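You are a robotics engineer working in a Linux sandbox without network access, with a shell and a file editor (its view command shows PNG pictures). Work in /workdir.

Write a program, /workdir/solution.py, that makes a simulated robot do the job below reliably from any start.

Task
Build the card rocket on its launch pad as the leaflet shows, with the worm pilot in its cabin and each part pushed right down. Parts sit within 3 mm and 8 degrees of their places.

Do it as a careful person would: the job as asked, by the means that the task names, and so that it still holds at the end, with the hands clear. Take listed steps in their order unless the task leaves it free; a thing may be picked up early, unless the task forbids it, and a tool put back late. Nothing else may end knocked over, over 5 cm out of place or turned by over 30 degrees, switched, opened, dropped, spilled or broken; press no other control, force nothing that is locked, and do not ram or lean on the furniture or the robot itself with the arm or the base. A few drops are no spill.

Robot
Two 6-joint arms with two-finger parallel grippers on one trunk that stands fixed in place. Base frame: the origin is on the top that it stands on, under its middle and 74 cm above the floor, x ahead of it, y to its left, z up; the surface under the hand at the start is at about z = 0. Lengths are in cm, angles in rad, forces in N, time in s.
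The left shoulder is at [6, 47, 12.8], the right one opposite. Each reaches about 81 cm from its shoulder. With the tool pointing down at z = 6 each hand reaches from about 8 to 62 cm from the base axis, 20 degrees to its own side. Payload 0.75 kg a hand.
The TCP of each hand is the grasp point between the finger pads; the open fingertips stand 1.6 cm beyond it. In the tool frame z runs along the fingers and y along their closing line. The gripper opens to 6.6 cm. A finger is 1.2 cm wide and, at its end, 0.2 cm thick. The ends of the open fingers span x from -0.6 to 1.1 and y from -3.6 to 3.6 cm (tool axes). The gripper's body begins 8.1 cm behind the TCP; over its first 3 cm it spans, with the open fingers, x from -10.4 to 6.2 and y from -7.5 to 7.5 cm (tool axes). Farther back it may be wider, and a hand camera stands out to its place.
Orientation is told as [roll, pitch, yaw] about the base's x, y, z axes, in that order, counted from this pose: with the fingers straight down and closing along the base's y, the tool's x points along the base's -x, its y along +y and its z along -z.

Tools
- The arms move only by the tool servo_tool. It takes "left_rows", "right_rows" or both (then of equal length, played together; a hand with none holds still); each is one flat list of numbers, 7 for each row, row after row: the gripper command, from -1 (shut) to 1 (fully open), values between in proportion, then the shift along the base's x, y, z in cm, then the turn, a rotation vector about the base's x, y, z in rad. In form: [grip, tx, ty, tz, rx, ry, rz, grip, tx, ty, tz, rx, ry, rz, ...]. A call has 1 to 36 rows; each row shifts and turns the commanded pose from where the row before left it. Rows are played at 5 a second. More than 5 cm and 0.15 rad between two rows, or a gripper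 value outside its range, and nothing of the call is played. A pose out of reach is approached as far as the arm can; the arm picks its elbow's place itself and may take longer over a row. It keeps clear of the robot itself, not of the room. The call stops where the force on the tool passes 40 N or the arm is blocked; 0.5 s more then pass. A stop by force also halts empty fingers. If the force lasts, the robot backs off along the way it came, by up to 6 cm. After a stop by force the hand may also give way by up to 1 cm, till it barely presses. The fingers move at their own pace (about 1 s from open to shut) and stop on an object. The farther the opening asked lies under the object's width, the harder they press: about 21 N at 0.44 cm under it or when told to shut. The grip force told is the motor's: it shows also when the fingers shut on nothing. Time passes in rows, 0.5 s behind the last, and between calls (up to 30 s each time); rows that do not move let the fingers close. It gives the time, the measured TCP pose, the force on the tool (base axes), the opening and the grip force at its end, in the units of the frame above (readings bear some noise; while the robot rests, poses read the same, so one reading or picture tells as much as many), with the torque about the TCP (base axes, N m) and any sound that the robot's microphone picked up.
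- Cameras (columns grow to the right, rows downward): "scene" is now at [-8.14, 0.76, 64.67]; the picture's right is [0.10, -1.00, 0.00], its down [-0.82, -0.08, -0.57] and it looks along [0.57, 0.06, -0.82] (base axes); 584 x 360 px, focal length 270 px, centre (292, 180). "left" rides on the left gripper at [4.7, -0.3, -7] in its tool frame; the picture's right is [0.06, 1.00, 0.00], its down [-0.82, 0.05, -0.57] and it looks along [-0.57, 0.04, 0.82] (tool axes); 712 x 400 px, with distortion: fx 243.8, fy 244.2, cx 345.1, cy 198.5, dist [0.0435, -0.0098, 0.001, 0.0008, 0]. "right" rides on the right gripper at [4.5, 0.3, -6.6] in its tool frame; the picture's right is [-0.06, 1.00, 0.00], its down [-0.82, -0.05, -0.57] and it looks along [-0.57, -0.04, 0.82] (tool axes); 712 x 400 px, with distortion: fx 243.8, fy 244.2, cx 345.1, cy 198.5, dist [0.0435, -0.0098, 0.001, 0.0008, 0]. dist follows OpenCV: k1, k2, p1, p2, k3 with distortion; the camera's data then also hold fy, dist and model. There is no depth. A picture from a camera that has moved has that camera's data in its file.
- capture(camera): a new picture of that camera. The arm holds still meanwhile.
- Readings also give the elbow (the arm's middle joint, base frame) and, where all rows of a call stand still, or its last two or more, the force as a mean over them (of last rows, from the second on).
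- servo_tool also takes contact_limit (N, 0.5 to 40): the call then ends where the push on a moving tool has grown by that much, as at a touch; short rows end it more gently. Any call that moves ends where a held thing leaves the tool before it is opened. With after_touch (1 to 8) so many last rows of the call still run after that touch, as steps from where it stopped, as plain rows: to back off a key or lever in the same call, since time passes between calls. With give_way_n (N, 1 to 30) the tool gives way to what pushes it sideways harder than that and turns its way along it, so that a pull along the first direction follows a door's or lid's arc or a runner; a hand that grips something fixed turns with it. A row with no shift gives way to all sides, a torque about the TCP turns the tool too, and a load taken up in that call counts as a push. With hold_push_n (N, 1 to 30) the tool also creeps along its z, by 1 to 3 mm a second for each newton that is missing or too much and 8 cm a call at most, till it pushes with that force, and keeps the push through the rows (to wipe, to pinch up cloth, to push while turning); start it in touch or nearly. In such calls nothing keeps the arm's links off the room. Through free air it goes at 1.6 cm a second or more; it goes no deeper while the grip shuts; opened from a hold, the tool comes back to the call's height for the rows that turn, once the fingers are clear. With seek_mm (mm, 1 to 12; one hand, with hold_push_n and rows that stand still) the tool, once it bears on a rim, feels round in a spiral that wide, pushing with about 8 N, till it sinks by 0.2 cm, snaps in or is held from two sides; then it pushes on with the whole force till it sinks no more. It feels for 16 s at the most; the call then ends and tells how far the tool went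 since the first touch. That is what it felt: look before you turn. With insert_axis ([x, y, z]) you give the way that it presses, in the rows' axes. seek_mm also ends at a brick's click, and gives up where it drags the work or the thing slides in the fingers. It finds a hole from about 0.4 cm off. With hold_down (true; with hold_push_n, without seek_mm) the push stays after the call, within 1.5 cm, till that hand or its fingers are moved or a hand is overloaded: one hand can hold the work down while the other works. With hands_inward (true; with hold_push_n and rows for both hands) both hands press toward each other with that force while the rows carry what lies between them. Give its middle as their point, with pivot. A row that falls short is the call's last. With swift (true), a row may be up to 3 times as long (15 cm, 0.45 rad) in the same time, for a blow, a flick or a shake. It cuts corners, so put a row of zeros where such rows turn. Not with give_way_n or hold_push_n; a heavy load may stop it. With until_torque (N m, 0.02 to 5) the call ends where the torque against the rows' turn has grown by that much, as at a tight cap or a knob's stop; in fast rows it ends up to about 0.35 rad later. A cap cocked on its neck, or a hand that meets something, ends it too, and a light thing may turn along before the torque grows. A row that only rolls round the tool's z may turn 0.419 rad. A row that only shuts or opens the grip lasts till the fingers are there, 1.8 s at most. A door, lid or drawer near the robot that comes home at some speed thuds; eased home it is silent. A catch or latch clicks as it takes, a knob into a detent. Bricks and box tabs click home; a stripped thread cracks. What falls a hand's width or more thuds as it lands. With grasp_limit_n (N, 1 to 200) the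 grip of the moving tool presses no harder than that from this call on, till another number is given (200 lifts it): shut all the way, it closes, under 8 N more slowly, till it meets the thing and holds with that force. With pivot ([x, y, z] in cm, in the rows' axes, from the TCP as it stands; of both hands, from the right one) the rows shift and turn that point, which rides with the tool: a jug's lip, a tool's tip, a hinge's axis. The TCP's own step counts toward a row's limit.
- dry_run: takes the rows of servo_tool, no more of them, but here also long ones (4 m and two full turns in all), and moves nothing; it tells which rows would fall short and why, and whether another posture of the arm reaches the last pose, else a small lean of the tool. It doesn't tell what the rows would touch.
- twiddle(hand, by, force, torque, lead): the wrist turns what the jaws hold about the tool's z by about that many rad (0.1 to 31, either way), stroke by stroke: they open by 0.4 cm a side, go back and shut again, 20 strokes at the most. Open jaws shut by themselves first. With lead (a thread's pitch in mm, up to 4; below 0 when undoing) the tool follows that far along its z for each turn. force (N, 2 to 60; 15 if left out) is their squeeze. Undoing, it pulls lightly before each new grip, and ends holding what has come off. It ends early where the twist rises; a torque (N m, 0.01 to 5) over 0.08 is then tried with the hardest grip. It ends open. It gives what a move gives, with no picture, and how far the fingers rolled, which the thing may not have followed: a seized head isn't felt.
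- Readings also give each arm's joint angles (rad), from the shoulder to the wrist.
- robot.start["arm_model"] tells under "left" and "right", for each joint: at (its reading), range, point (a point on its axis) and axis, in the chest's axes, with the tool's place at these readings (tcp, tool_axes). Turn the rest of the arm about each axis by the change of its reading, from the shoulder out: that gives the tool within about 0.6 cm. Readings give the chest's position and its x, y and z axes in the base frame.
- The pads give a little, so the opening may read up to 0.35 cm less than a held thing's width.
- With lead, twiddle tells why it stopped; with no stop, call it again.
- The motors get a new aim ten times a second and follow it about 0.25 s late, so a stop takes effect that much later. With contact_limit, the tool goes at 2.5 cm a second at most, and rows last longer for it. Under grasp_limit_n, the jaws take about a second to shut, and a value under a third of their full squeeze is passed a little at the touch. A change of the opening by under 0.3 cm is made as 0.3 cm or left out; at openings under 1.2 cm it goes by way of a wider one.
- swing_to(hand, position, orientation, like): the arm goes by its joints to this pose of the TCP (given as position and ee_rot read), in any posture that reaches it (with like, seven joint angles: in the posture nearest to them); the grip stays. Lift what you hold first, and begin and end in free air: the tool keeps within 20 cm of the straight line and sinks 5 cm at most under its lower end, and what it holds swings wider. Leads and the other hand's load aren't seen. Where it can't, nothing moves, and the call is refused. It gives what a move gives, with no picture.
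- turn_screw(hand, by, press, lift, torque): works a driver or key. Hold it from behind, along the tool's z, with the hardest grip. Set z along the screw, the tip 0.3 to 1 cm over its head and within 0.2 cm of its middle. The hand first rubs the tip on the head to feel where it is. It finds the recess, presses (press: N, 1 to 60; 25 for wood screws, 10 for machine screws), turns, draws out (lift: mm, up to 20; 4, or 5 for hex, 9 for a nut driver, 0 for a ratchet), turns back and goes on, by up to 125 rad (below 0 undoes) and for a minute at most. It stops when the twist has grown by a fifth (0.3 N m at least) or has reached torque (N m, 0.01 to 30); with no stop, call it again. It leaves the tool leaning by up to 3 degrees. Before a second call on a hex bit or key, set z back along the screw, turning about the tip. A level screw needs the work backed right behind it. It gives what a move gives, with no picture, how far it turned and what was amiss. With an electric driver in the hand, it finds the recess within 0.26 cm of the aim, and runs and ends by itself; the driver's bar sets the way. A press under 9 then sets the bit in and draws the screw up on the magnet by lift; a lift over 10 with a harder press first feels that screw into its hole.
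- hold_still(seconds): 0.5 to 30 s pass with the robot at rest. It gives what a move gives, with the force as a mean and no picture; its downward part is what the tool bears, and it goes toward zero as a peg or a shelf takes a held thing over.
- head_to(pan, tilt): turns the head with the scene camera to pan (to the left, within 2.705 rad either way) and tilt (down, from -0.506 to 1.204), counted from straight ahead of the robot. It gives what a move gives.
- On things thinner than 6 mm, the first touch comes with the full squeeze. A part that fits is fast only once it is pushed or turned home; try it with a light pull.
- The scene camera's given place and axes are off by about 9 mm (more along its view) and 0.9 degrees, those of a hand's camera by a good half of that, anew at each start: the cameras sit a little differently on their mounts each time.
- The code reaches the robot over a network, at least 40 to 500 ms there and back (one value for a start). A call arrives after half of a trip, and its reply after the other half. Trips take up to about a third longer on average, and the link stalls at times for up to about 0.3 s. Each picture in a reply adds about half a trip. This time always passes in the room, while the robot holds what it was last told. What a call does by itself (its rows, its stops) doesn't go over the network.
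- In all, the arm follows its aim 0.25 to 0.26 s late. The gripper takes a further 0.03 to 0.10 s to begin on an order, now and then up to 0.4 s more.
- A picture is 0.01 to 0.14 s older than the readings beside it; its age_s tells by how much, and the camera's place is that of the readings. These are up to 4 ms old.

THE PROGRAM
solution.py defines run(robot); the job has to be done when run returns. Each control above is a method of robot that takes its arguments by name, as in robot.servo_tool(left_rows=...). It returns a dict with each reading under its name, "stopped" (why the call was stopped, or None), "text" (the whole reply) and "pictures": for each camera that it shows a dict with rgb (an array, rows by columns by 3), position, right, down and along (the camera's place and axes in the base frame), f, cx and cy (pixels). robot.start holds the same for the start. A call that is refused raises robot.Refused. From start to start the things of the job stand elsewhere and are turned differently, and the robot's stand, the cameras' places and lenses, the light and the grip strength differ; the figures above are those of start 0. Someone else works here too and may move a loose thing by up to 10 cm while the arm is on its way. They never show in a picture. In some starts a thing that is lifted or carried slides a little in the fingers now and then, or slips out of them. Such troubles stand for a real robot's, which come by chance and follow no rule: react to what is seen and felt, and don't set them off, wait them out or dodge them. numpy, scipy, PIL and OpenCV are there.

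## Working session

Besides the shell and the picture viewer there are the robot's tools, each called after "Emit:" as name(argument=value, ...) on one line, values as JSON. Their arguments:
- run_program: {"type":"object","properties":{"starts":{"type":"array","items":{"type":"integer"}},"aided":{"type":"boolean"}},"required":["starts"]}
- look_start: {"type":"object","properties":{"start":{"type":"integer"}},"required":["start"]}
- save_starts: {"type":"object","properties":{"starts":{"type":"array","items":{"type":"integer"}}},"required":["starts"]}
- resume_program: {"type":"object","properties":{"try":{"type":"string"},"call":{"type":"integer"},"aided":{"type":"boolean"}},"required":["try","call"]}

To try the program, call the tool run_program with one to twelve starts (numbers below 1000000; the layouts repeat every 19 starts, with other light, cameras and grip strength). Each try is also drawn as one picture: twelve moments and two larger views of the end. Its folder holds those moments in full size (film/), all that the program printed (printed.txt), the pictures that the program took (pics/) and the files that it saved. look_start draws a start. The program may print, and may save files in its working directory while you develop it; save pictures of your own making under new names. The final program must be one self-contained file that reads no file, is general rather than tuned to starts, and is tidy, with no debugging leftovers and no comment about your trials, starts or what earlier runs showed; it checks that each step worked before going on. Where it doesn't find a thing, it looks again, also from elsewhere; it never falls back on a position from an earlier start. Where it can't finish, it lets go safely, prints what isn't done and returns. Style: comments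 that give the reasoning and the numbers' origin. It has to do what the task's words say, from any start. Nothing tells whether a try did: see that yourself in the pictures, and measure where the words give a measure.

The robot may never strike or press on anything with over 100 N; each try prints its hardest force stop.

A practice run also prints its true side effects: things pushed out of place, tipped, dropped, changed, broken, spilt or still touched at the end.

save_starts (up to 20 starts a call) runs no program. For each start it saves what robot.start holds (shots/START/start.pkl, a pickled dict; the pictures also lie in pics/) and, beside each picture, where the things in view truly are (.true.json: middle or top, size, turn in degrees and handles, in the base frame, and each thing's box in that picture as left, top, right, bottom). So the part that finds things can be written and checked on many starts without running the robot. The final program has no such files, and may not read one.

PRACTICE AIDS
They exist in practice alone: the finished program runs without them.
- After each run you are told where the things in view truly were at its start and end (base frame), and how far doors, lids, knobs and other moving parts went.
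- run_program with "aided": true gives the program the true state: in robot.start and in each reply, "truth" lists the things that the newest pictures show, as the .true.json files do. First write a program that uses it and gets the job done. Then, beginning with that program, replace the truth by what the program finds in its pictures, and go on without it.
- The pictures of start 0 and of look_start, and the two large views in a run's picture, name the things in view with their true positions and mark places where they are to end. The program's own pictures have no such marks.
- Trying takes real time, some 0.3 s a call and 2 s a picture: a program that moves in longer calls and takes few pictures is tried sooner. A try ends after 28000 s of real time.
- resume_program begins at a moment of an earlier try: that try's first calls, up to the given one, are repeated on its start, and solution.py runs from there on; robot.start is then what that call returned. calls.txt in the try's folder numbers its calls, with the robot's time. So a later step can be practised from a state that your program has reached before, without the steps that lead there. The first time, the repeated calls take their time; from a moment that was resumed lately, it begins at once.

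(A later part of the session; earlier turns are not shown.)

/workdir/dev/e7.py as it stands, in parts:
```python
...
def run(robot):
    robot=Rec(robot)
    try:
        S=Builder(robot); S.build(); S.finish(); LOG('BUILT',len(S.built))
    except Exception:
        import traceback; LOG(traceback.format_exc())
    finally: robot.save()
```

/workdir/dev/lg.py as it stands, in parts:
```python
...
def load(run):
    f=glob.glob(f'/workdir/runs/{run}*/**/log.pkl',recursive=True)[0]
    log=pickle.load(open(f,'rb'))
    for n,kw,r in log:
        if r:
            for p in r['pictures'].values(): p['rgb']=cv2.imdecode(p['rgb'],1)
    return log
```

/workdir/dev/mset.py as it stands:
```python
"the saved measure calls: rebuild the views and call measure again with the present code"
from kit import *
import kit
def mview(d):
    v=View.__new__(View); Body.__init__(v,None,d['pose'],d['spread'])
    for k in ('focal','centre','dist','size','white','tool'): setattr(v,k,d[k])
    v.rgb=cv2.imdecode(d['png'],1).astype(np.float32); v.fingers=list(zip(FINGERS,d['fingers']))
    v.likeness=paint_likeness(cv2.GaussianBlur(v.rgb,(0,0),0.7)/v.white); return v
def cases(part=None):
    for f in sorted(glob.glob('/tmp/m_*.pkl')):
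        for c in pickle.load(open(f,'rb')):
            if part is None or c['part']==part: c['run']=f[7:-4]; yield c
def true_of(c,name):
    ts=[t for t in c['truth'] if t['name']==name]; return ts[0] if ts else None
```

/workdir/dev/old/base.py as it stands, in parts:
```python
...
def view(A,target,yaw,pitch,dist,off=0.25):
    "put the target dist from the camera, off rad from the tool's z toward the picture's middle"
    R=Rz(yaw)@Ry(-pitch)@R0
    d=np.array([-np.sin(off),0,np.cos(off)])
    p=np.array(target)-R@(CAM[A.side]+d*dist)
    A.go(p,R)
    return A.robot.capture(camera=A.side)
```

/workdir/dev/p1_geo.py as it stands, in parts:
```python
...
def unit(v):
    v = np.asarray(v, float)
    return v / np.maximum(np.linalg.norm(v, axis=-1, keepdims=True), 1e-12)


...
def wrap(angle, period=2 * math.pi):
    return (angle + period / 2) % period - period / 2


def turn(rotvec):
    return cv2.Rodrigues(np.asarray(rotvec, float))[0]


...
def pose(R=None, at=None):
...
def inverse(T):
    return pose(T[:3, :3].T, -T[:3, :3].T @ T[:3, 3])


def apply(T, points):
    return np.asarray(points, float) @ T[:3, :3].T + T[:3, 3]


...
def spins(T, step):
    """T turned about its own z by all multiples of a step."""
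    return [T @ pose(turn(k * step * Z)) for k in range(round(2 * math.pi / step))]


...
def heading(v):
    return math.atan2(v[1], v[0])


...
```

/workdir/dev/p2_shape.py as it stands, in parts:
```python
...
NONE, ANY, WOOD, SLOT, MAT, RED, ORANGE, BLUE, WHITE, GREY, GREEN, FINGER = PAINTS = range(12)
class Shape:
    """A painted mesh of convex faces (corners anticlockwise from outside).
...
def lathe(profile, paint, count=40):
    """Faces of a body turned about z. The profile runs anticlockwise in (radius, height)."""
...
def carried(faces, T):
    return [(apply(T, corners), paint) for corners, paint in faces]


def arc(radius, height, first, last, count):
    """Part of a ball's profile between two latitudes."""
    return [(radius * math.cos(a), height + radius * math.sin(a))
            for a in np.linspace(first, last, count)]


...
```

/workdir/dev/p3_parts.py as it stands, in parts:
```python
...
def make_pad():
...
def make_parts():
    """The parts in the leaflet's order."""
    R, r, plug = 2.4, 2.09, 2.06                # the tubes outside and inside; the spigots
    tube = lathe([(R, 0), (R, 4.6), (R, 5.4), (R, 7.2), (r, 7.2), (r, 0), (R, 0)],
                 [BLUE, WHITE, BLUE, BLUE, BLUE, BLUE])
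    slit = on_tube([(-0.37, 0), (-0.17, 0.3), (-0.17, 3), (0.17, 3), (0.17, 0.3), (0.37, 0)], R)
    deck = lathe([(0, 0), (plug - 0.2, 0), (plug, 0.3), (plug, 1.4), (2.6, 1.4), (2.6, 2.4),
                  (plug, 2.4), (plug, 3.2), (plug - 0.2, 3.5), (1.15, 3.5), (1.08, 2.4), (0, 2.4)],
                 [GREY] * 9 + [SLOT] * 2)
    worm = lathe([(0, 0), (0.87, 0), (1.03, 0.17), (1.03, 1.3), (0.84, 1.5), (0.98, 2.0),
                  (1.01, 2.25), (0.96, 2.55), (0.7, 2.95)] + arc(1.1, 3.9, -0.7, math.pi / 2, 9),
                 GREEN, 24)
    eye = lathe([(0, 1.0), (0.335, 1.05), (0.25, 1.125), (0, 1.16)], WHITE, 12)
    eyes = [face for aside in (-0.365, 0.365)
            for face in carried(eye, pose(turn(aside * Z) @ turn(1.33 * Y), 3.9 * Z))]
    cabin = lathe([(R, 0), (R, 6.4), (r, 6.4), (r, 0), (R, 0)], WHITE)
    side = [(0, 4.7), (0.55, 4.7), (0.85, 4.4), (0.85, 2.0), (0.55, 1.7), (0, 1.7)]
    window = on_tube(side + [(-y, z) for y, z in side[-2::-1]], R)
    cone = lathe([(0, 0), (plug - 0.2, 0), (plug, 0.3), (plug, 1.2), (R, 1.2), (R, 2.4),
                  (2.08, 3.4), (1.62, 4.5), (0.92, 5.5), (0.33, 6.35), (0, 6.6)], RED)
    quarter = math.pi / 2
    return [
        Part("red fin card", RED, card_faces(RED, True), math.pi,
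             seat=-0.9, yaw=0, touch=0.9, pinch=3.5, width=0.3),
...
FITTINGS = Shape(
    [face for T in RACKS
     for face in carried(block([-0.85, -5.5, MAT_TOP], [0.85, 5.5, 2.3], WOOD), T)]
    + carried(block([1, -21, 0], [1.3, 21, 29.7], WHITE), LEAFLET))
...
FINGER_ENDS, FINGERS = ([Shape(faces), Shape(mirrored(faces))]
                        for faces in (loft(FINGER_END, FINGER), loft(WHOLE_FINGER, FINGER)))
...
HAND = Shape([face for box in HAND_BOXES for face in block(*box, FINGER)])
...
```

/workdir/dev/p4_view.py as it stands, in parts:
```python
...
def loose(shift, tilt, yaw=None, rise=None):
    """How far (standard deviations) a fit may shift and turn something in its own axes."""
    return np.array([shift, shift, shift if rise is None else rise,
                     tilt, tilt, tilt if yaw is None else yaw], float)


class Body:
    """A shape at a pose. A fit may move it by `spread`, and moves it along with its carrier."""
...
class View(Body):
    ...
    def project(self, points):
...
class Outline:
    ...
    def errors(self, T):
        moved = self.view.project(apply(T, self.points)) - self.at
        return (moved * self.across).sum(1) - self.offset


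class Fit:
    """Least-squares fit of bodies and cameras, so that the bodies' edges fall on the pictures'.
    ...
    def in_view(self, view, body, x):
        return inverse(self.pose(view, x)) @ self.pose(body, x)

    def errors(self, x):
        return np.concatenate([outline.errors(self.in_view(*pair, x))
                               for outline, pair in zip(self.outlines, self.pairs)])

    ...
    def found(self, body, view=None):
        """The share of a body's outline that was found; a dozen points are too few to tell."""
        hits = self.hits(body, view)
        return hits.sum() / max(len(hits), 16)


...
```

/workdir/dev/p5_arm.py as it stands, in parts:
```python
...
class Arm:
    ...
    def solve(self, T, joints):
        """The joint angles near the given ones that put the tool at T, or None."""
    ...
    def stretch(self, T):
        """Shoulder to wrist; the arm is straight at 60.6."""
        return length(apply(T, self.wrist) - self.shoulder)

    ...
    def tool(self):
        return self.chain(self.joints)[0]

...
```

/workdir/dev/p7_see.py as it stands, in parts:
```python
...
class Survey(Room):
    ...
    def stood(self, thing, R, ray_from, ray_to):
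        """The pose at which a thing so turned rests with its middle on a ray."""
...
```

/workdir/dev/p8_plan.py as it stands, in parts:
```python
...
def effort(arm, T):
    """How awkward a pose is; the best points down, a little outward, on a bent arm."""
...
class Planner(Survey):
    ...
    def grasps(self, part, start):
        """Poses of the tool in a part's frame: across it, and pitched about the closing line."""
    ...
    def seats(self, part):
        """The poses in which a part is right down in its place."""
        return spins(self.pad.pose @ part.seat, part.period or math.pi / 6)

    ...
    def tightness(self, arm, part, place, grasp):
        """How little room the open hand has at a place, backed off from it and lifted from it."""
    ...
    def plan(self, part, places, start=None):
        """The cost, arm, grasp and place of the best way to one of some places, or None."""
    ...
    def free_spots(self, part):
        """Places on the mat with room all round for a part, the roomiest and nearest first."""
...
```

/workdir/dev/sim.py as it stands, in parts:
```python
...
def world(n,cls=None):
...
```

View /workdir/v/a.png

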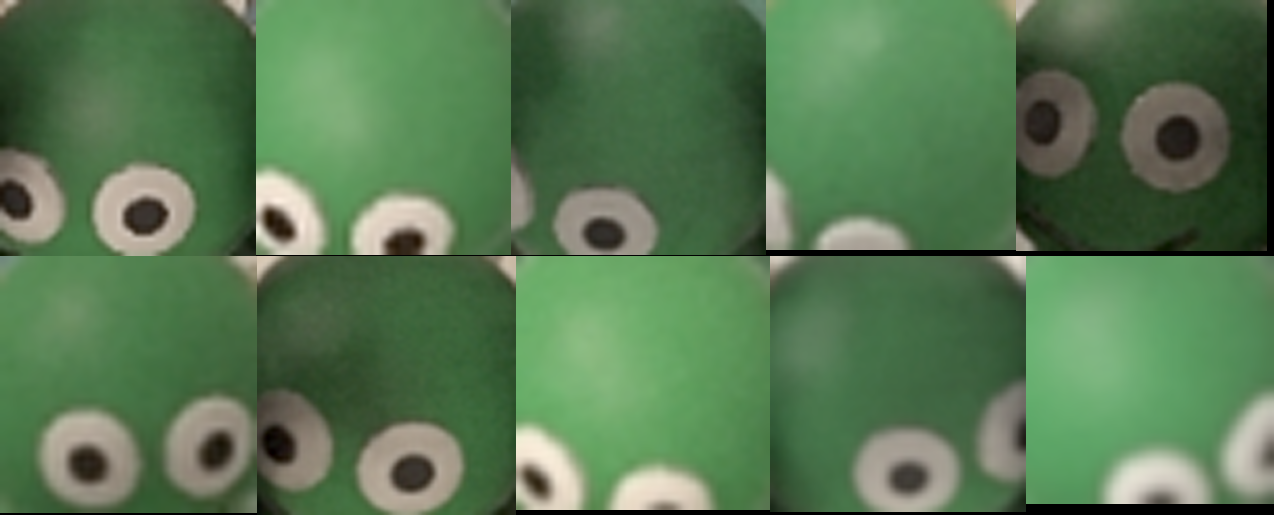

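```bash
cd /workdir/dev; cat > t65.py <<'EOF'
from mset import *
P=dict(a=.38,e=.24,rw=.335,hw=1.07,rp=.135,hp=1.12,R=1.1,zh=3.9,rf=1.03,rb=1.01,zb=2.25)
def shape(P):
    rb,zb,rf=P['rb'],P['zb'],P['rf']
    worm=lathe([(0,0),(rf-.16,0),(rf,.17),(rf,1.3),(.84,1.5),(rb-.03,zb-.25),(rb,zb),(rb-.05,zb+.3),(.7,2.95)]+arc(P['R'],P['zh'],-.7,math.pi/2,9),GREEN,24)
    eye=lathe([(0,1.0),(P['rw'],P['hw']),(P['rp'],P['hp']),(0,P['hp'])],[WHITE,WHITE,SLOT],12)
    return Shape(worm+[f for s in (-1,1) for f in carried(eye,pose(turn(s*P['a']*Z)@turn((math.pi/2-P['e'])*Y),P['zh']*Z))])
def moves(p,paints,P):
    "displacement of each point for a unit change of each parameter"
    D={k:np.zeros_like(p) for k in P}; q=p-P['zh']*Z
    eye=(paints==WHITE).any(1); pup=eye&(paints==SLOT).any(1); wh=eye&~pup; s=np.sign(q[:,1:2])
    ax=np.hstack([math.cos(P['e'])*np.cos(s*P['a']),math.cos(P['e'])*np.sin(s*P['a']),0*s+math.sin(P['e'])])
    rad=unit(q-(q*ax).sum(1,keepdims=True)*ax); side=unit(np.cross(ax,Z))
    D['a'][eye]=(s*np.cross(Z,q))[eye]; D['e'][eye]=np.cross(side,q)[eye]
    D['rw'][wh]=rad[wh]; D['hw'][wh]=ax[wh]; D['rp'][pup]=rad[pup]; D['hp'][pup]=ax[pup]
    head=~eye&(p[:,2]>3.1); D['R'][head]=unit(q)[head]; D['zh'][head|eye]=Z
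    out=unit(p*[1,1,0]); f=p[:,2]<1.4; D['rf'][f]=out[f]; b=(p[:,2]>1.9)&(p[:,2]<2.7); D['rb'][b]=out[b]; D['zb'][b]=Z
    return D
C=[c for c in cases(4)]; parts=make_parts(); padT=make_pad(); V=[[mview(d) for d in c['views']] for c in C]
for c in C: c['T']=c['result'][0] if 'result' in c else c['guesses'][0]
for it in range(5):
    S=shape(P); H=np.eye(len(P))/.05**2; g=np.zeros(len(P)); sh=[]; ye=[]
    for c,views in zip(C,V):
        hid=[Body(FITTINGS,c['board']),Body(HAND,views[0].tool)]+[Body(s,views[0].tool@pose(at=k*c['opening']/2*Y)) for s,k in zip(FINGERS,(1,-1))]
        pad=Body(padT.plain,c['pad'],loose(.3,.005,yaw=.02)); R=[pad]+[Body(p.shape,T,carrier=pad) for p,T in zip(parts,c['built'])]; R[-1].spread=loose(.06,.005)
        b=Body(S,c['T'],loose(.3,.08,yaw=.2)); f=Fit(views,R+[b],hid,reaches=(6,4,3,2)); c['T']=f.pose(b); sh.append([f.found(b,v) for v in views])
        e=f.errors(f.x); J=np.column_stack([(f.errors(f.x+s)-e)*1e3 for s in 1e-3*np.eye(len(f.x))]); K=[]
        for o,pr in zip(f.outlines,f.pairs):
            k=np.zeros((len(o.at),len(P)))
            if pr[1] is b and len(o.at):
                T=f.in_view(*pr,f.x); D=moves(o.points,o.paints,P); at=o.view.project(apply(T,o.points))
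                k=np.column_stack([((o.view.project(apply(T,o.points+1e-3*D[n]))-at)*o.across).sum(1)*1e3 for n in P])*(~o.crease)[:,None]
            K.append(k)
        K=np.vstack(K); w=np.concatenate([o.weight for o in f.outlines])/(1+(e/1.2)**2)**2
        A=J.T@(w[:,None]*J)+np.eye(len(f.x)); B=J.T@(w[:,None]*K); Ai=np.linalg.inv(A)
        H+=K.T@(w[:,None]*K)-B.T@Ai@B; g+=K.T@(w*e)-B.T@Ai@(J.T@(w*e)+f.x)
        t,p=true_of(c,'worm pilot'),true_of(c,'launch pad')
        if t and p: ye.append(math.degrees(wrap(heading((inverse(f.pose(pad))@c['T'])[:,0])-math.pi/2-math.radians(t['yaw']-p['yaw']),math.pi)))
    d=-np.linalg.solve(H,g); P={k:v+x for (k,v),x in zip(P.items(),d)}
    print(np.mean(sh,0),np.min(sh,0),'yaw err %.2f +- %.2f max %.1f'%(np.mean(ye),np.std(ye),np.abs(ye).max()),{k:round(float(v),3) for k,v in P.items()},flush=True)
print(np.sqrt(np.diag(np.linalg.inv(H))))
ye=[]
for c in C:
    t,p=true_of(c,'worm pilot'),true_of(c,'launch pad')
    if t and p and 'result' in c: ye.append(math.degrees(wrap(heading((inverse(c['pad_after'])@c['result'][0])[:,0])-math.pi/2-math.radians(t['yaw']-p['yaw']),math.pi)))
print('old: %.2f +- %.2f max %.1f'%(np.mean(ye),np.std(ye),np.abs(ye).max()),len(ye))
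EOF
time python3 t65.py
```

```text
[0.716 0.673] [0.492 0.   ] yaw err 0.53 +- 1.03 max 4.2 {'a': 0.382, 'e': 0.253, 'rw': 0.331, 'hw': 1.072, 'rp': 0.132, 'hp': 1.13, 'R': 1.109, 'zh': 3.891, 'rf': 1.032, 'rb': 1.017, 'zb': 2.28}
[0.73  0.698] [0.518 0.   ] yaw err 0.35 +- 0.86 max 2.5 {'a': 0.382, 'e': 0.267, 'rw': 0.329, 'hw': 1.074, 'rp': 0.13, 'hp': 1.136, 'R': 1.116, 'zh': 3.879, 'rf': 1.032, 'rb': 1.022, 'zb': 2.304}
[0.743 0.696] [0.535 0.062] yaw err 0.12 +- 0.87 max 2.0 {'a': 0.382, 'e': 0.28, 'rw': 0.328, 'hw': 1.08, 'rp': 0.129, 'hp': 1.144, 'R': 1.122, 'zh': 3.867, 'rf': 1.032, 'rb': 1.025, 'zb': 2.322}
[0.745 0.685] [0.586 0.   ] yaw err 0.16 +- 0.84 max 2.1 {'a': 0.381, 'e': 0.29, 'rw': 0.327, 'hw': 1.085, 'rp': 0.129, 'hp': 1.15, 'R': 1.126, 'zh': 3.856, 'rf': 1.032, 'rb': 1.026, 'zb': 2.325}
[0.752 0.701] [0.54 0.  ] yaw err 0.13 +- 0.78 max 2.0 {'a': 0.379, 'e': 0.298, 'rw': 0.326, 'hw': 1.093, 'rp': 0.129, 'hp': 1.158, 'R': 1.128, 'zh': 3.849, 'rf': 1.033, 'rb': 1.027, 'zb': 2.329}
[0.003 0.004 0.001 0.006 0.002 0.007 0.003 0.006 0.003 0.005 0.02 ]
old: 0.69 +- 1.78 max 6.9 44
real	1m33.687s
user	2m36.216s
sys	0m27.241s
```

```bash
cd /workdir/dev; python3 - <<'EOF'
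s=open('p3_parts.py').read()
a=s.index("    worm = lathe("); b=s.index("    cabin = lathe(")
s=s[:a]+'''    worm = lathe([(0, 0), (0.87, 0), (1.03, 0.17), (1.03, 1.3), (0.84, 1.5), (1.0, 2.08),
                  (1.03, 2.33), (0.98, 2.63), (0.7, 2.95)] + arc(1.13, 3.85, -0.7, math.pi / 2, 9),
                 GREEN, 24)
    eye = lathe([(0, 1.0), (0.326, 1.095), (0.13, 1.16), (0, 1.16)], [WHITE, WHITE, SLOT], 12)
    eyes = [face for aside in (-0.38, 0.38)
            for face in carried(eye, pose(turn(aside * Z) @ turn(1.27 * Y), 3.85 * Z))]
'''+s[b:]
open('p3_parts.py','w').write(s)
EOF
cat >> sim.py <<'EOF'
def saved(name):
    d=pickle.load(open(f'/tmp/aside_{name}.pkl','rb')); run=name.rsplit('_',1)[0]; S=world(int(run.split('start')[1])%19)
    S.board,S.pad.pose=d['board'],d['pad']
    for p,T in zip(S.parts,d['parts']): p.pose=T
    S.built=S.parts[:d['built']]; return S
EOF
cat > t66.py <<'EOF'
from sim import *
S=saved('025_start1006_367'); p=S.parts[6]; print(p.pose)
t=time.time(); print(S.plan(p,S.seats(p)) is None,time.time()-t)
arm=S.arms[1]; res=[]
for g in S.grasps(p,p.pose):
    e=effort(arm,p.pose@g)
    if e<np.inf and abs((p.pose@g)[2,1])<0.01: res.append((round(math.atan2(g[0,2]*g[0,0]+g[1,2]*g[1,0],-g[2,2]) if 0 else math.degrees(math.acos(-g[2,2]))),round(e,2),round(S.tightness(arm,p,p.pose,g),2),round(arm.stretch(p.pose@g)),round((p.pose@g)[2,0],1)))
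print(res)
spots=S.free_spots(p); print(np.array(spots))
for T in spins(pose(),math.pi/6):
    L=S.stood(p,T[:3,:3]@turn(p.lying*X),spots[0]+Z,spots[0]); t=time.time(); r=S.plan(p,S.seats(p),L); print(L[:3,2],r and round(r[0],2),round(time.time()-t,1))
EOF
python3 t66.py | grep -v ^plan | sed 's/np.float64//g'
```

```text
[[  0.999  -0.003   0.049  21.126]
 [  0.046  -0.311  -0.949 -29.269]
 [  0.018   0.95   -0.311   3.082]
 [  0.      0.      0.      1.   ]]
True 0.1578989028930664
[(166, (1.22), inf, 37, (0.8)), (160, (1.04), inf, 36, (0.8)), (155, (0.87), inf, 35, (0.7)), (149, (0.71), (0.3), 34, (0.7)), (143, (0.57), (0.0), 33, (0.6)), (138, (0.44), 0.0, 31, (0.5)), (132, (0.32), 0.0, 30, (0.4)), (126, (0.23), 0.0, 29, (0.3)), (120, (0.15), 0.0, 28, (0.2)), (115, (0.09), 0.0, 26, (0.1)), (109, (0.05), 0.0, 25, (0.0)), (103, (0.03), 0.0, 24, (-0.1)), (97, (0.03), 0.0, 22, (-0.2)), (92, (0.05), (0.0), 21, (-0.3)), (86, (0.09), (0.5), 20, (-0.4)), (80, (0.15), inf, 19, (-0.5)), (74, (0.23), inf, 18, (-0.6)), (69, (0.33), inf, 17, (-0.6)), (63, (0.45), inf, 17, (-0.7)), (57, (0.58), inf, 16, (-0.8)), (52, (0.73), inf, 16, (-0.8)), (52, (0.81), inf, 16, (0.8)), (57, (0.68), inf, 16, (0.8)), (63, (0.56), inf, 17, (0.7)), (69, (0.46), inf, 17, (0.6)), (74, (0.37), inf, 18, (0.6)), (80, (0.3), inf, 19, (0.5)), (86, (0.24), inf, 20, (0.4)), (92, (0.21), (0.04), 21, (0.3)), (97, (0.19), 0.0, 22, (0.2)), (103, (0.19), 0.0, 23, (0.1)), (109, (0.21), 0.0, 25, (-0.0)), (115, (0.25), 0.0, 26, (-0.1)), (120, (0.31), 0.0, 27, (-0.2)), (126, (0.38), 0.0, 28, (-0.3)), (132, (0.47), 0.0, 30, (-0.4)), (138, (0.58), 0.0, 31, (-0.5)), (143, (0.7), 0.0, 32, (-0.6)), (149, (0.84), 0.0, 33, (-0.7)), (155, (0.98), 0.0, 35, (-0.7)), (160, (1.14), (0.0), 36, (-0.8)), (166, (1.31), (0.27), 37,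 (-0.8))]
[[ 28.02  -20.669   0.9  ]
 [ 31.02  -20.699   0.9  ]
 [ 28.05  -17.669   0.9  ]
 [ 34.02  -20.729   0.9  ]
 [ 31.05  -17.699   0.9  ]
 [ 25.021 -20.639   0.9  ]
 [ 34.05  -17.729   0.9  ]
 [ 37.02  -20.759   0.9  ]]
[ 0.    -0.951 -0.309] None 0.4
[ 0.476 -0.824 -0.309] None 0.5
[ 0.824 -0.476 -0.309] None 0.4
[ 0.951 -0.    -0.309] None 0.3
[ 0.824  0.476 -0.309] None 0.1
[ 0.476  0.824 -0.309] None 0.1
[ 0.     0.951 -0.309] None 0.2
[-0.476  0.824 -0.309] None 0.4
[-0.824  0.476 -0.309] None 0.4
[-0.951  0.    -0.309] None 0.4
[-0.824 -0.476 -0.309] None 0.3
[-0.476 -0.824 -0.309] None 0.3
```

```bash
cd /workdir; ls dev | head -150; wc -l dev/p[0-9]_*.py
```

```text
e6.py
e7.py
e8.py
kit.py
lg.py
mk.sh
mset.py
old
p1_geo.py
p2_shape.py
p3_parts.py
p4_view.py
p5_arm.py
p6_room.py
p7_see.py
p8_plan.py
p9_job.py
pushes.py
rec.py
rp.py
shapes_dev.py
sim.py
sumry.py
t10.py
t20.py
t30.py
t31.py
t32.py
t33.py
t34.py
t35.py
t36.py
t37.py
t38.py
t39.py
t40.py
t41.py
t42.py
t43.py
t44.py
t45.py
t46.py
t47.py
t48.py
t49.py
t50.py
t51.py
t52.py
t53.py
t54.py
t55.py
t56.py
t57.py
t58.py
t60.py
t61.py
t62.py
t63.py
t64.py
t65.py
t66.py
   99 dev/p1_geo.py
  106 dev/p2_shape.py
  175 dev/p3_parts.py
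  253 dev/p4_view.py
  299 dev/p5_arm.py
  147 dev/p6_room.py
  350 dev/p7_see.py
  127 dev/p8_plan.py
  311 dev/p9_job.py
 1867 total
```

```bash
cd /workdir/dev; cat p8_plan.py
```

```text
# ---------------------------------------------------------------- choosing grasps

BACK_OFF = 6.0          # along the fingers: their tips are then clear of the tallest part
WORST_PLAN = 2.3        # standing up the lying cone, with the hand at its greatest lean, costs 2


def opening_for(part):
    return min(part.width + 2.2, FULL_OPENING)


def effort(arm, T):
    """How awkward a pose is; the best points down, a little outward, on a bent arm."""
    stretch = arm.stretch(T)
    if T[2, 2] > -0.5 or abs(T[2, 1]) > 0.4 or stretch > 58.5:
        return np.inf
    out = level(arm.azimuth(T[:3, 3]))
    return (length(T[:3, 2] - unit(0.2 * out - Z)) ** 2 + 0.06 * (1 + T[:3, 0] @ out) ** 2
            + 2 * T[2, 1] ** 2 + max(stretch - 54, 0) ** 2 / 100)


class Planner(Survey):
    """Chooses the arm and the grasp with which a part goes from where it is to a place."""

    def grasps(self, part, start):
        """Poses of the tool in a part's frame: across it, and pitched about the closing line."""
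        if part.round:
            # One of them closes level, however the part is tilted.
            yaws, offsets = heading(start[2, :3]) + np.arange(24) * math.pi / 12, [0]
        else:
            # The second card is held beside its middle, for the fingers to pass the first.
            yaws, offsets = [0, math.pi], [-2.0, 2.0] if self.built else [0]
        for yaw, offset, pitch in itertools.product(yaws, offsets, np.arange(-31, 32) * 0.1):
            T = tool_pose([0, 0, 0], yaw, pitch)
            yield shifted(T, offset * X + part.pinch * Z - apply(T, PINCH))

    def seats(self, part):
        """The poses in which a part is right down in its place."""
        return spins(self.pad.pose @ part.seat, part.period or math.pi / 6)

    def on_rocket(self, place):
        return length((place - self.pad.pose)[:2, 3]) < 3

    def rise(self, part, place):
        """How far a part must be lifted from a place to be clear of all that is there."""
        if not self.on_rocket(place):
            return 3.0
        tops = [built.seat[2, 3] + 2 * built.half[2] for built in self.built]
        return max([PAD_HEIGHT] + tops) - part.seat[2, 3] + 2.0

    def tightness(self, arm, part, place, grasp):
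        """How little room the open hand has at a place, backed off from it and lifted from it."""
        T, points, joints, room = place @ grasp, hand_points(opening_for(part)), None, np.inf
        rocket = self.built if self.on_rocket(place) else []
        other = self.other(arm)
        solids = self.obstacles([part] + rocket) + other.solids(other.parked)
        for U in (T, T @ pose(at=-BACK_OFF * Z), shifted(T, self.rise(part, place) * Z)):
            joints = arm.posture(U, joints)
            if joints is None:
                return np.inf
            # Brushing the table does no harm, and the hand sees its height well.
            room = min(room, arm.room(joints, points, solids),
                       clearance(apply(U, points), self.ground()) + 0.5)
        # At the rocket the hand knows its place best, so it may come closer.
        points = apply(T, np.concatenate([points, hand_points(part.width)]))
        room = min(room, 3 * clearance(points, [built.solid() for built in rocket]))
        return max(2 - room, 0) ** 2 / 4 if room > 0.5 else np.inf

    def plan(self, part, places, start=None):
        """The cost, arm, grasp and place of the best way to one of some places, or None."""
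        holder = self.holder(part) if start is None else None
        start = part.pose if start is None else start
        takes = ([(holder, inverse(holder.load[1]))] if holder
                 else list(itertools.product(self.arms, self.grasps(part, start))))
        if part.faced and self.on_rocket(places[0]):
            # Only with its face to the hand's camera can the pilot's turn be measured well.
            takes = [take for take in takes if take[1][0, 0] > (0.7 if holder else 0.85)]
        options = []
        for k, (arm, grasp) in enumerate(takes):
            cost = 0 if holder else effort(arm, start @ grasp)
            if cost < np.inf:
                # A way that has been tried in vain gives way to others.
                cost += 0.2 * sum(used is arm and length(gap(T, start @ grasp)[3:]) < 0.3
                                  for used, T in part.tried)
                options += [(cost + effort(arm, place @ grasp), k, place) for place in places]
        best, at_start = (WORST_PLAN,), {0: 0} if holder else {}
        for cost, k, place in sorted(options, key=first):
            if cost >= best[0]:
                break
            arm, grasp = takes[k]
            if k not in at_start:
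                at_start[k] = self.tightness(arm, part, start, grasp)
            cost += at_start[k]
            if cost < best[0]:
                cost += self.tightness(arm, part, place, grasp)
                best = min(best, (cost, arm, grasp, place), key=first)
        if best[1:]:
            _, arm, grasp, place = best
            LOG('plan', part.name, arm.side, best[0], 'take', (start @ grasp)[:3, 2], 'put', (place @ grasp)[:3, 2], (place @ grasp)[:3, 0], 'at', place[:3, 3], place[2, 2], len(options), len(at_start))
        return best if best[1:] else None

    def free_spots(self, part):
        """Places on the mat with room all round for a part, the roomiest and nearest first."""
        spots = apply(self.board, [(x, y, MAT_TOP) for x in np.arange(-22, 0, 3.0)
                                   for y in np.arange(-18, 19, 3.0)])
        solids = self.obstacles([part])
        room = np.array([clearance(spot[None] + Z, solids) for spot in spots])
        cost = np.linalg.norm(spots - part.centre, axis=1) - 8 * np.minimum(room, 7)
        return [spots[k] for k in np.argsort(cost)[:8] if room[k] > length(part.half) + 1]

    def rests(self, part):
        """Sets of poses in which a part can be put aside and taken again, the best first."""
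        if not part.round:
            yield spins(part.rack, math.pi)
            return
        spots = self.free_spots(part)
        upright = [spins(pose(at=spot), math.pi / 6) for spot in spots]
        yield from upright
        # What lies the wrong way round cannot be stood up in one go; it is first laid down anew.
        for spot, standing in zip(spots, upright):
            lying = [self.stood(part, T[:3, :3] @ turn(part.lying * X), spot + Z, spot)
                     for T in spins(pose(), math.pi / 6)]
            onward = [(self.plan(part, standing if part.faced else self.seats(part), T), T)
                      for T in lying]
            for _, T in sorted([(plan[0], T) for plan, T in onward if plan], key=first):
                yield spins(T, math.pi / 12)
```

```bash
cd /workdir/dev; cat p9_job.py
```

```text
# ---------------------------------------------------------------- building

LIGHT_GRIP = 10         # holds every round part, and does not squash the card tubes
FIRM_GRIP = 200         # for the cards: held by their faces they take no harm, but swing easily


class Builder(Planner):
    """Takes each part, brings it over the rocket and pushes it home."""

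    @staticmethod
    def feel_load(arm):
        if arm.opening < 0.1:           # a card reads 0.2
            part, arm.load = arm.load[0], None
            part.pose = None
            raise Trouble(f"the {part.name} has slipped out of the fingers")

    @staticmethod
    def slid(held):
        """Where a load may be: as it was, or slid or swung between the fingers."""
        return [turned(shifted(held, along * Z), pitch * Y, PINCH)
                for along, pitch in [(0, 0), (0.6, 0), (0, 0.25), (0, -0.25), (-0.6, 0)]]

    def check_load(self, arm):
        """See how a part sits in the fingers."""
        self.feel_load(arm)
        part, held = arm.load
        if not part.round:
            return                      # its own camera sees a card edge on
        view, tries = arm.look(), []
        for T in self.slid(held):
            body = Body(part.shape, view.tool @ T, loose(0.3, 0.12, yaw=0.1 * part.marked))
            fit = Fit([view], [body], reaches=(12, 8, 5, 3, 2, 2))
            tries.append((fit.found(body), inverse(view.tool) @ fit.pose(body)))
            if tries[-1][0] > 0.7:
                break
        share, now = max(tries, key=first)
        LOG('in hand', part.name, share, apply(now, part.pinch * Z) - apply(held, part.pinch * Z), gap(held, now)[3:], arm.opening)
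        if share > 0.4:
            arm.load = part, now

    def pick(self, arm, part, grasp):
        part.tried.append((arm, part.pose @ grasp))
        self.park(self.other(arm))
        arm.set_opening(opening_for(part))
        joints = arm.posture(part.pose @ grasp)
        self.go(arm, arm.posture(part.pose @ grasp @ pose(at=-BACK_OFF * Z), joints))
        # A last look, in this arm's own reckoning: the part may have been moved meanwhile.
        view = arm.look()
        for earlier in part.views:
            earlier.spread = AGREEMENT
        body = Body(part.shape, part.pose,
                    loose(0.3, 0.05, yaw=0.1 * (part.marked or not part.round)))
        fit = Fit([view] + part.views, [body], self.bodies([part]), spacing=2.0)
        LOG('hover', fit.found(body, view), gap(part.pose, fit.pose(body)))
        if fit.found(body, view) < 0.4:
            raise Trouble(f"the {part.name} is no longer where it was")
        part.pose, part.views = fit.pose(body), []
        if part.rack is None:
            part.rack = part.pose
        take = part.pose @ grasp
        arm.move(take @ pose(at=-2 * Z))
        arm.settle(take, 0.08)
        arm.set_opening(0, grasp_limit_n=LIGHT_GRIP if part.round else FIRM_GRIP)
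        LOG('took', arm.miss(take, PINCH), arm.opening)
        if not max(part.width - 0.6, 0.1) < arm.opening < part.width + 0.4:
            arm.set_opening(opening_for(part))
            raise Trouble(f"the fingers did not get the {part.name}")
        # The fingers centre what they shut on, and turn a card square to them.
        held = inverse(arm.tool) @ part.pose
        held = turned(held, gap(held, inverse(grasp))[3:] * [1, 0, not part.round], PINCH)
        arm.load, arm.attempts = (part, shifted(held, -apply(held, part.pinch * Z)[1] * Y)), 0
        arm.move(shifted(arm.tool, self.rise(part, part.pose) * Z), 0.6)
        self.check_load(arm)

    @staticmethod
    def let_go(arm):
        part, held = arm.load
        part.pose, arm.load = arm.tool @ held, None
        arm.set_opening(opening_for(part))
        arm.move(arm.tool @ pose(at=-BACK_OFF * Z), 1.0)

    def set_aside(self, part):
        """Put a part down on the table so that it can be taken anew."""
        plan = next(filter(None, (self.plan(part, places) for places in self.rests(part))), None)
        if not plan:
            raise Trouble(f"the {part.name} cannot be turned the right way")
        _, arm, grasp, place = plan
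        if not arm.load:
            self.pick(arm, part, grasp)
        self.park(self.other(arm))
        self.go(arm, arm.posture(shifted(place, 3 * Z) @ grasp))
        self.check_load(arm)
        goal = place @ inverse(arm.load[1])
        arm.settle(shifted(goal, (0.6 if part.round else 1.5) * Z), 0.1)   # the racks are 1.1 deep
        arm.push_down(goal, PINCH, 0.3)
        self.let_go(arm)

    def bring(self, arm, put):
        """Carry the load over the rocket, with the other hand's camera watching from the side."""
        part, watcher = arm.load[0], self.other(arm)
        seat = self.pad.pose @ part.seat
        joint = apply(seat, (min(part.touch, 3) + 1) * Z)
        self.park(watcher)
        self.go(arm, arm.posture(shifted(put, self.rise(part, seat) * Z)))
        self.check_load(arm)
        watcher.set_opening(FULL_OPENING)
        # It looks along the closing line, which is across the carrying hand's own line of sight.
        if not self.aim(watcher, joint, 18, watcher.azimuth(joint), 0.85,
                        more=arm.solids(arm.posture(put, arm.joints)), facing=put[:3, 1]):
            raise Trouble(f"the {watcher.side} camera cannot get a view of the rocket")

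    def pair_of_views(self, arm):
        own, side = arm.look(), self.other(arm).look()
        side.spread = AGREEMENT
        return own, side

    def measure(self, arm, views, part, guesses):
        """Fit the rocket, and a part near one of some poses, in both hands' pictures.

        Returns the part's pose, and that of its seat with the least turn, as this arm reckons.
        """
        hiding = [Body(FITTINGS, self.board), Body(HAND, views[0].tool)]
        hiding += [Body(*finger) for finger in arm.fingers(views[0].tool)]
        pad = Body(self.pad.plain, self.pad.pose, loose(0.3, 0.005, yaw=0.02))
        rocket = [pad] + [Body(built.shape, built.pose, carrier=pad) for built in self.built]
        top, tries = rocket[-1], []
        if self.built:
            top.spread = loose(0.06, 0.005)
        for T in guesses:
            # A card can swing in the fingers, but they keep its faces square to them.
            body = Body(part.shape, T, loose(0.3, 0.08, yaw=0.08 * bool(part.period)))
            if arm.load and not part.round:
                body.spread[[3, 5]] = 0.015
            fit = Fit(views, rocket + [body], hiding, reaches=(10, 6, 4, 2, 2))
            tries.append((fit.found(body), fit, body))
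            LOG('measure', *['%.2f/%d' % (fit.found(b, v), len(fit.hits(b, v))) for b in (pad, top, body) for v in views], 'pad', gap(self.pad.pose, fit.pose(pad)), 'part', gap(T, fit.pose(body)), 'side', gap(views[1].pose, fit.pose(views[1]))[:3])
            if min(fit.found(body, view) for view in views) > 0.7:
                break
        share, fit, body = max(tries, key=first)
        DEBUG(fit)
        if max(fit.found(pad), fit.found(top)) < 0.5:
            raise Trouble("the rocket is no longer where it was")
        if fit.found(top) < 0.25 and len(fit.hits(top)) > 60:
            raise Trouble(f"the {self.built.pop().name} has come off the rocket")
        if share < 0.4:
            raise Trouble(f"the {part.name} cannot be made out over the rocket")
        seat = fit.pose(pad) @ part.seat
        if self.built and self.built[-1].round:
            seat[:2, 3] = apply(fit.pose(top), self.built[-1].middle)[:2]
        self.move_pad(fit.pose(pad))
        return fit.pose(body), part.nearest(seat, fit.pose(body))

    def take_aim(self, arm):
        """The tool's pose that puts its load in its seat, from a look at both."""
        self.feel_load(arm)
        part, held = arm.load
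        views = self.pair_of_views(arm)
        guesses = [views[0].tool @ T for T in self.slid(held)]
        guesses += [shifted(guesses[0], rise * Z) for rise in (0.7, 1.4)]   # if it has caught
        now, seat = self.measure(arm, views, part, guesses)
        arm.load = part, inverse(views[0].tool) @ now
        LOG('slide', part.name, apply(arm.load[1], part.pinch * Z) - apply(held, part.pinch * Z), gap(held, arm.load[1])[3:])
        return seat @ inverse(arm.load[1])

    def insert(self, arm, put):
        """Line the load up over the rocket and push it home; if it catches, lift and aim anew."""
        part = arm.load[0]
        arm.attempts += 1
        self.bring(arm, put)
        x, y, _ = (self.pad.pose @ part.seat)[:3, :3].T
        # Cards catch at the slot's ends, and the slit tube on the cards unless it is square to them.
        wiggle = (0.25 * x, 0.25 * y, 0.04 * (part.paint == BLUE)) if part.round else (0.45 * x, 0, 0)
        catch, pushes, pushed = part.touch, 0, False
        for looks in range(14):
            goal = self.take_aim(arm)
            foot = arm.load[1][:3, 3]
            miss, askew = arm.miss(goal, foot), length(gap(arm.tool, goal)[3:])
            LOG('off', miss, gap(arm.tool, goal)[3:])
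            height = -miss[2]
            if pushed:
                # Past the lead-in, what is still high is better pressed than held.
                entered = height < min(part.touch - 0.5, 0.6) and (part.round or pushes > 2)
                if askew < 0.08 and (height < 0.2 or entered):
                    return self.let_go(arm)
                catch, pushed = min(height + 0.6, part.touch), False
                if part.round or askew > 0.08:
                    catch = part.touch
                arm.move(shifted(arm.tool, (catch + 1.1 - height) * Z), 0.6)
            # The lead-ins are 2 mm wide; steering takes out what is left of that.
            elif height > catch + 1.4 or length(miss[:2]) > 0.15 or askew > 0.025 + 0.004 * looks:
                arm.settle(shifted(goal, (catch + 0.8) * Z), 0.06, foot)
            else:
                # The orange card only passes the red one at first; they lock at 2.4.
                arm.push_down(goal, foot, min(part.touch - 0.3, 2.1), wiggle)
                pushes, pushed = pushes + 1, True
        raise Trouble(f"the {part.name} does not go in")

    def misfit(self, arm, part):
        """How a part that has been let go is off its place: its middle's shift, its tilt and turn."""
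        home = part.nearest(self.pad.pose @ part.seat, part.pose)
        guesses = [home, part.pose] + [shifted(home, share * part.touch * Z) for share in (0.5, 1)]
        part.pose, seat = self.measure(arm, self.pair_of_views(arm), part, guesses)
        off = inverse(seat) @ part.pose
        spun = heading(off[:, 0])
        LOG('placed', part.name, apply(off, part.middle) - part.middle, math.degrees(tilt_of(off)), math.degrees(spun), TRUE(self, part))
        return apply(off, part.middle) - part.middle, tilt_of(off), abs(spun)

    def press(self, arm, part, firm):
        """Press on a round part with the fingertips, set so far apart that they centre on its top."""
        top, room = apply(part.pose, 2 * part.half[2] * Z), self.room_for(arm)
        poses = [tool_pose([0, 0, 0], yaw, lean) for yaw in np.arange(24) * math.pi / 12
                 for lean in np.arange(-2, 7) * 0.1]
        poses = [shifted(T, top - apply(T, PINCH)) for T in poses]
        for T in sorted(poses, key=lambda T: effort(arm, T) + 0.1 * length(gap(T, arm.tool)[3:])):
            joints = arm.posture(T @ pose(at=-4 * Z))
            if joints is not None and arm.posture(T, joints) is not None and room(joints) > 1.5:
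                break
        else:
            raise Trouble(f"no room to press the {part.name} down")
        arm.set_opening(min(1.25 * part.half[0], 3.0))
        self.go(arm, joints)
        arm.settle(shifted(T, 0.8 * Z), 0.1)
        # They bear 1 cm inside a tube, and 2 cm below the cone's tip.
        arm.push_down(shifted(T, -3 * Z), PINCH, 2.5, firm=firm)
        # Left as they are, they would be wedged there and take the part along.
        arm.set_opening(2.0 if part.hollow else FULL_OPENING)
        arm.move(shifted(T, Z), 0.6)
        arm.move(T @ pose(at=-3 * Z))
        arm.set_opening(FULL_OPENING)

    def seat(self, arm, part):
        """See that a part is right down and square; press it if it is not."""
        shift, tilt, spun = self.misfit(arm, part)
        for firm in (5, 8):
            # A tilt low in the rocket moves the cone's middle by 2 to 3 mm for each degree.
            down = shift[2] < 0.1 and (tilt < 0.018 or part.faced)
            entered = shift[2] < part.touch - 0.3 and tilt < 0.1 and spun < 0.1
            if part.round and entered and not down:
                self.press(arm, part, firm)
                shift, tilt, spun = self.misfit(arm, part)
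        # 3 mm and 8 degrees are allowed; the rest is for the error of measuring.
        if length(shift) > 0.26 or tilt > 0.08 or spun > 0.1:
            raise Trouble(f"the {part.name} does not sit right")
        part.pose = part.nearest(self.pad.pose @ part.seat, part.pose)
        self.built.append(part)

    def advance(self):
        """Put the next part on the rocket, or at least get it into a pose from which that works."""
        part = self.parts[len(self.built)]
        for arm in self.arms:
            if arm.load and (arm.load[0] is not part or arm.attempts > 1):
                self.set_aside(arm.load[0])
        self.update(self.look_round())
        if not self.holder(part):
            self.locate(part)
        plan = self.plan(part, self.seats(part))
        if not plan:
            return self.set_aside(part)
        _, arm, grasp, place = plan
        if not arm.load:
            self.pick(arm, part, grasp)
        self.insert(arm, place @ grasp)
        self.seat(arm, part)

    def withdraw(self, arm):
        """After trouble, get clear: with a load straight up, without one back along the fingers."""
        arm.play([arm.joints + arm.lag] * 3)
        if arm.load:
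            self.attempt(self.feel_load, arm)
        for _ in range(5):
            if self.room_for(arm)(arm.joints) < 1.5:
                arm.move(shifted(arm.tool, 2 * (Z if arm.load else -arm.tool[:3, 2])), 0.7)

    def attempt(self, step, *args):
        try:
            step(*args)
        except (Trouble, self.robot.Refused) as trouble:
            print(f"Setback: {trouble}.")
            LOG('TROUBLE', trouble)
            return False
        return True

    def get_clear(self):
        for arm in self.arms:
            self.attempt(self.withdraw, arm)

    def build(self):
        for pan in (0.3, -0.3, 0.0):
            if self.attempt(self.prepare):
                break
            self.get_clear()
            self.robot.head_to(pan=pan, tilt=0.95)
        else:
            return
        best, rounds = 0, 0
        while len(self.built) < len(self.parts) and rounds < 8:
            if not self.attempt(self.advance):
                self.get_clear()
            best, rounds = (len(self.built), 0) if len(self.built) > best else (best, rounds + 1)

    def finish(self):
        """Put down whatever is still held, take the hands away and tell what is left."""
        for arm in self.arms:
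            if arm.load:
                self.attempt(self.set_aside, arm.load[0])
        for arm in self.arms:
            self.attempt(self.park, arm)
        missing = [part.name for part in self.parts[len(self.built):]]
        print(f"Not in place: {', '.join(missing)}." if missing else "The rocket is built.")
```

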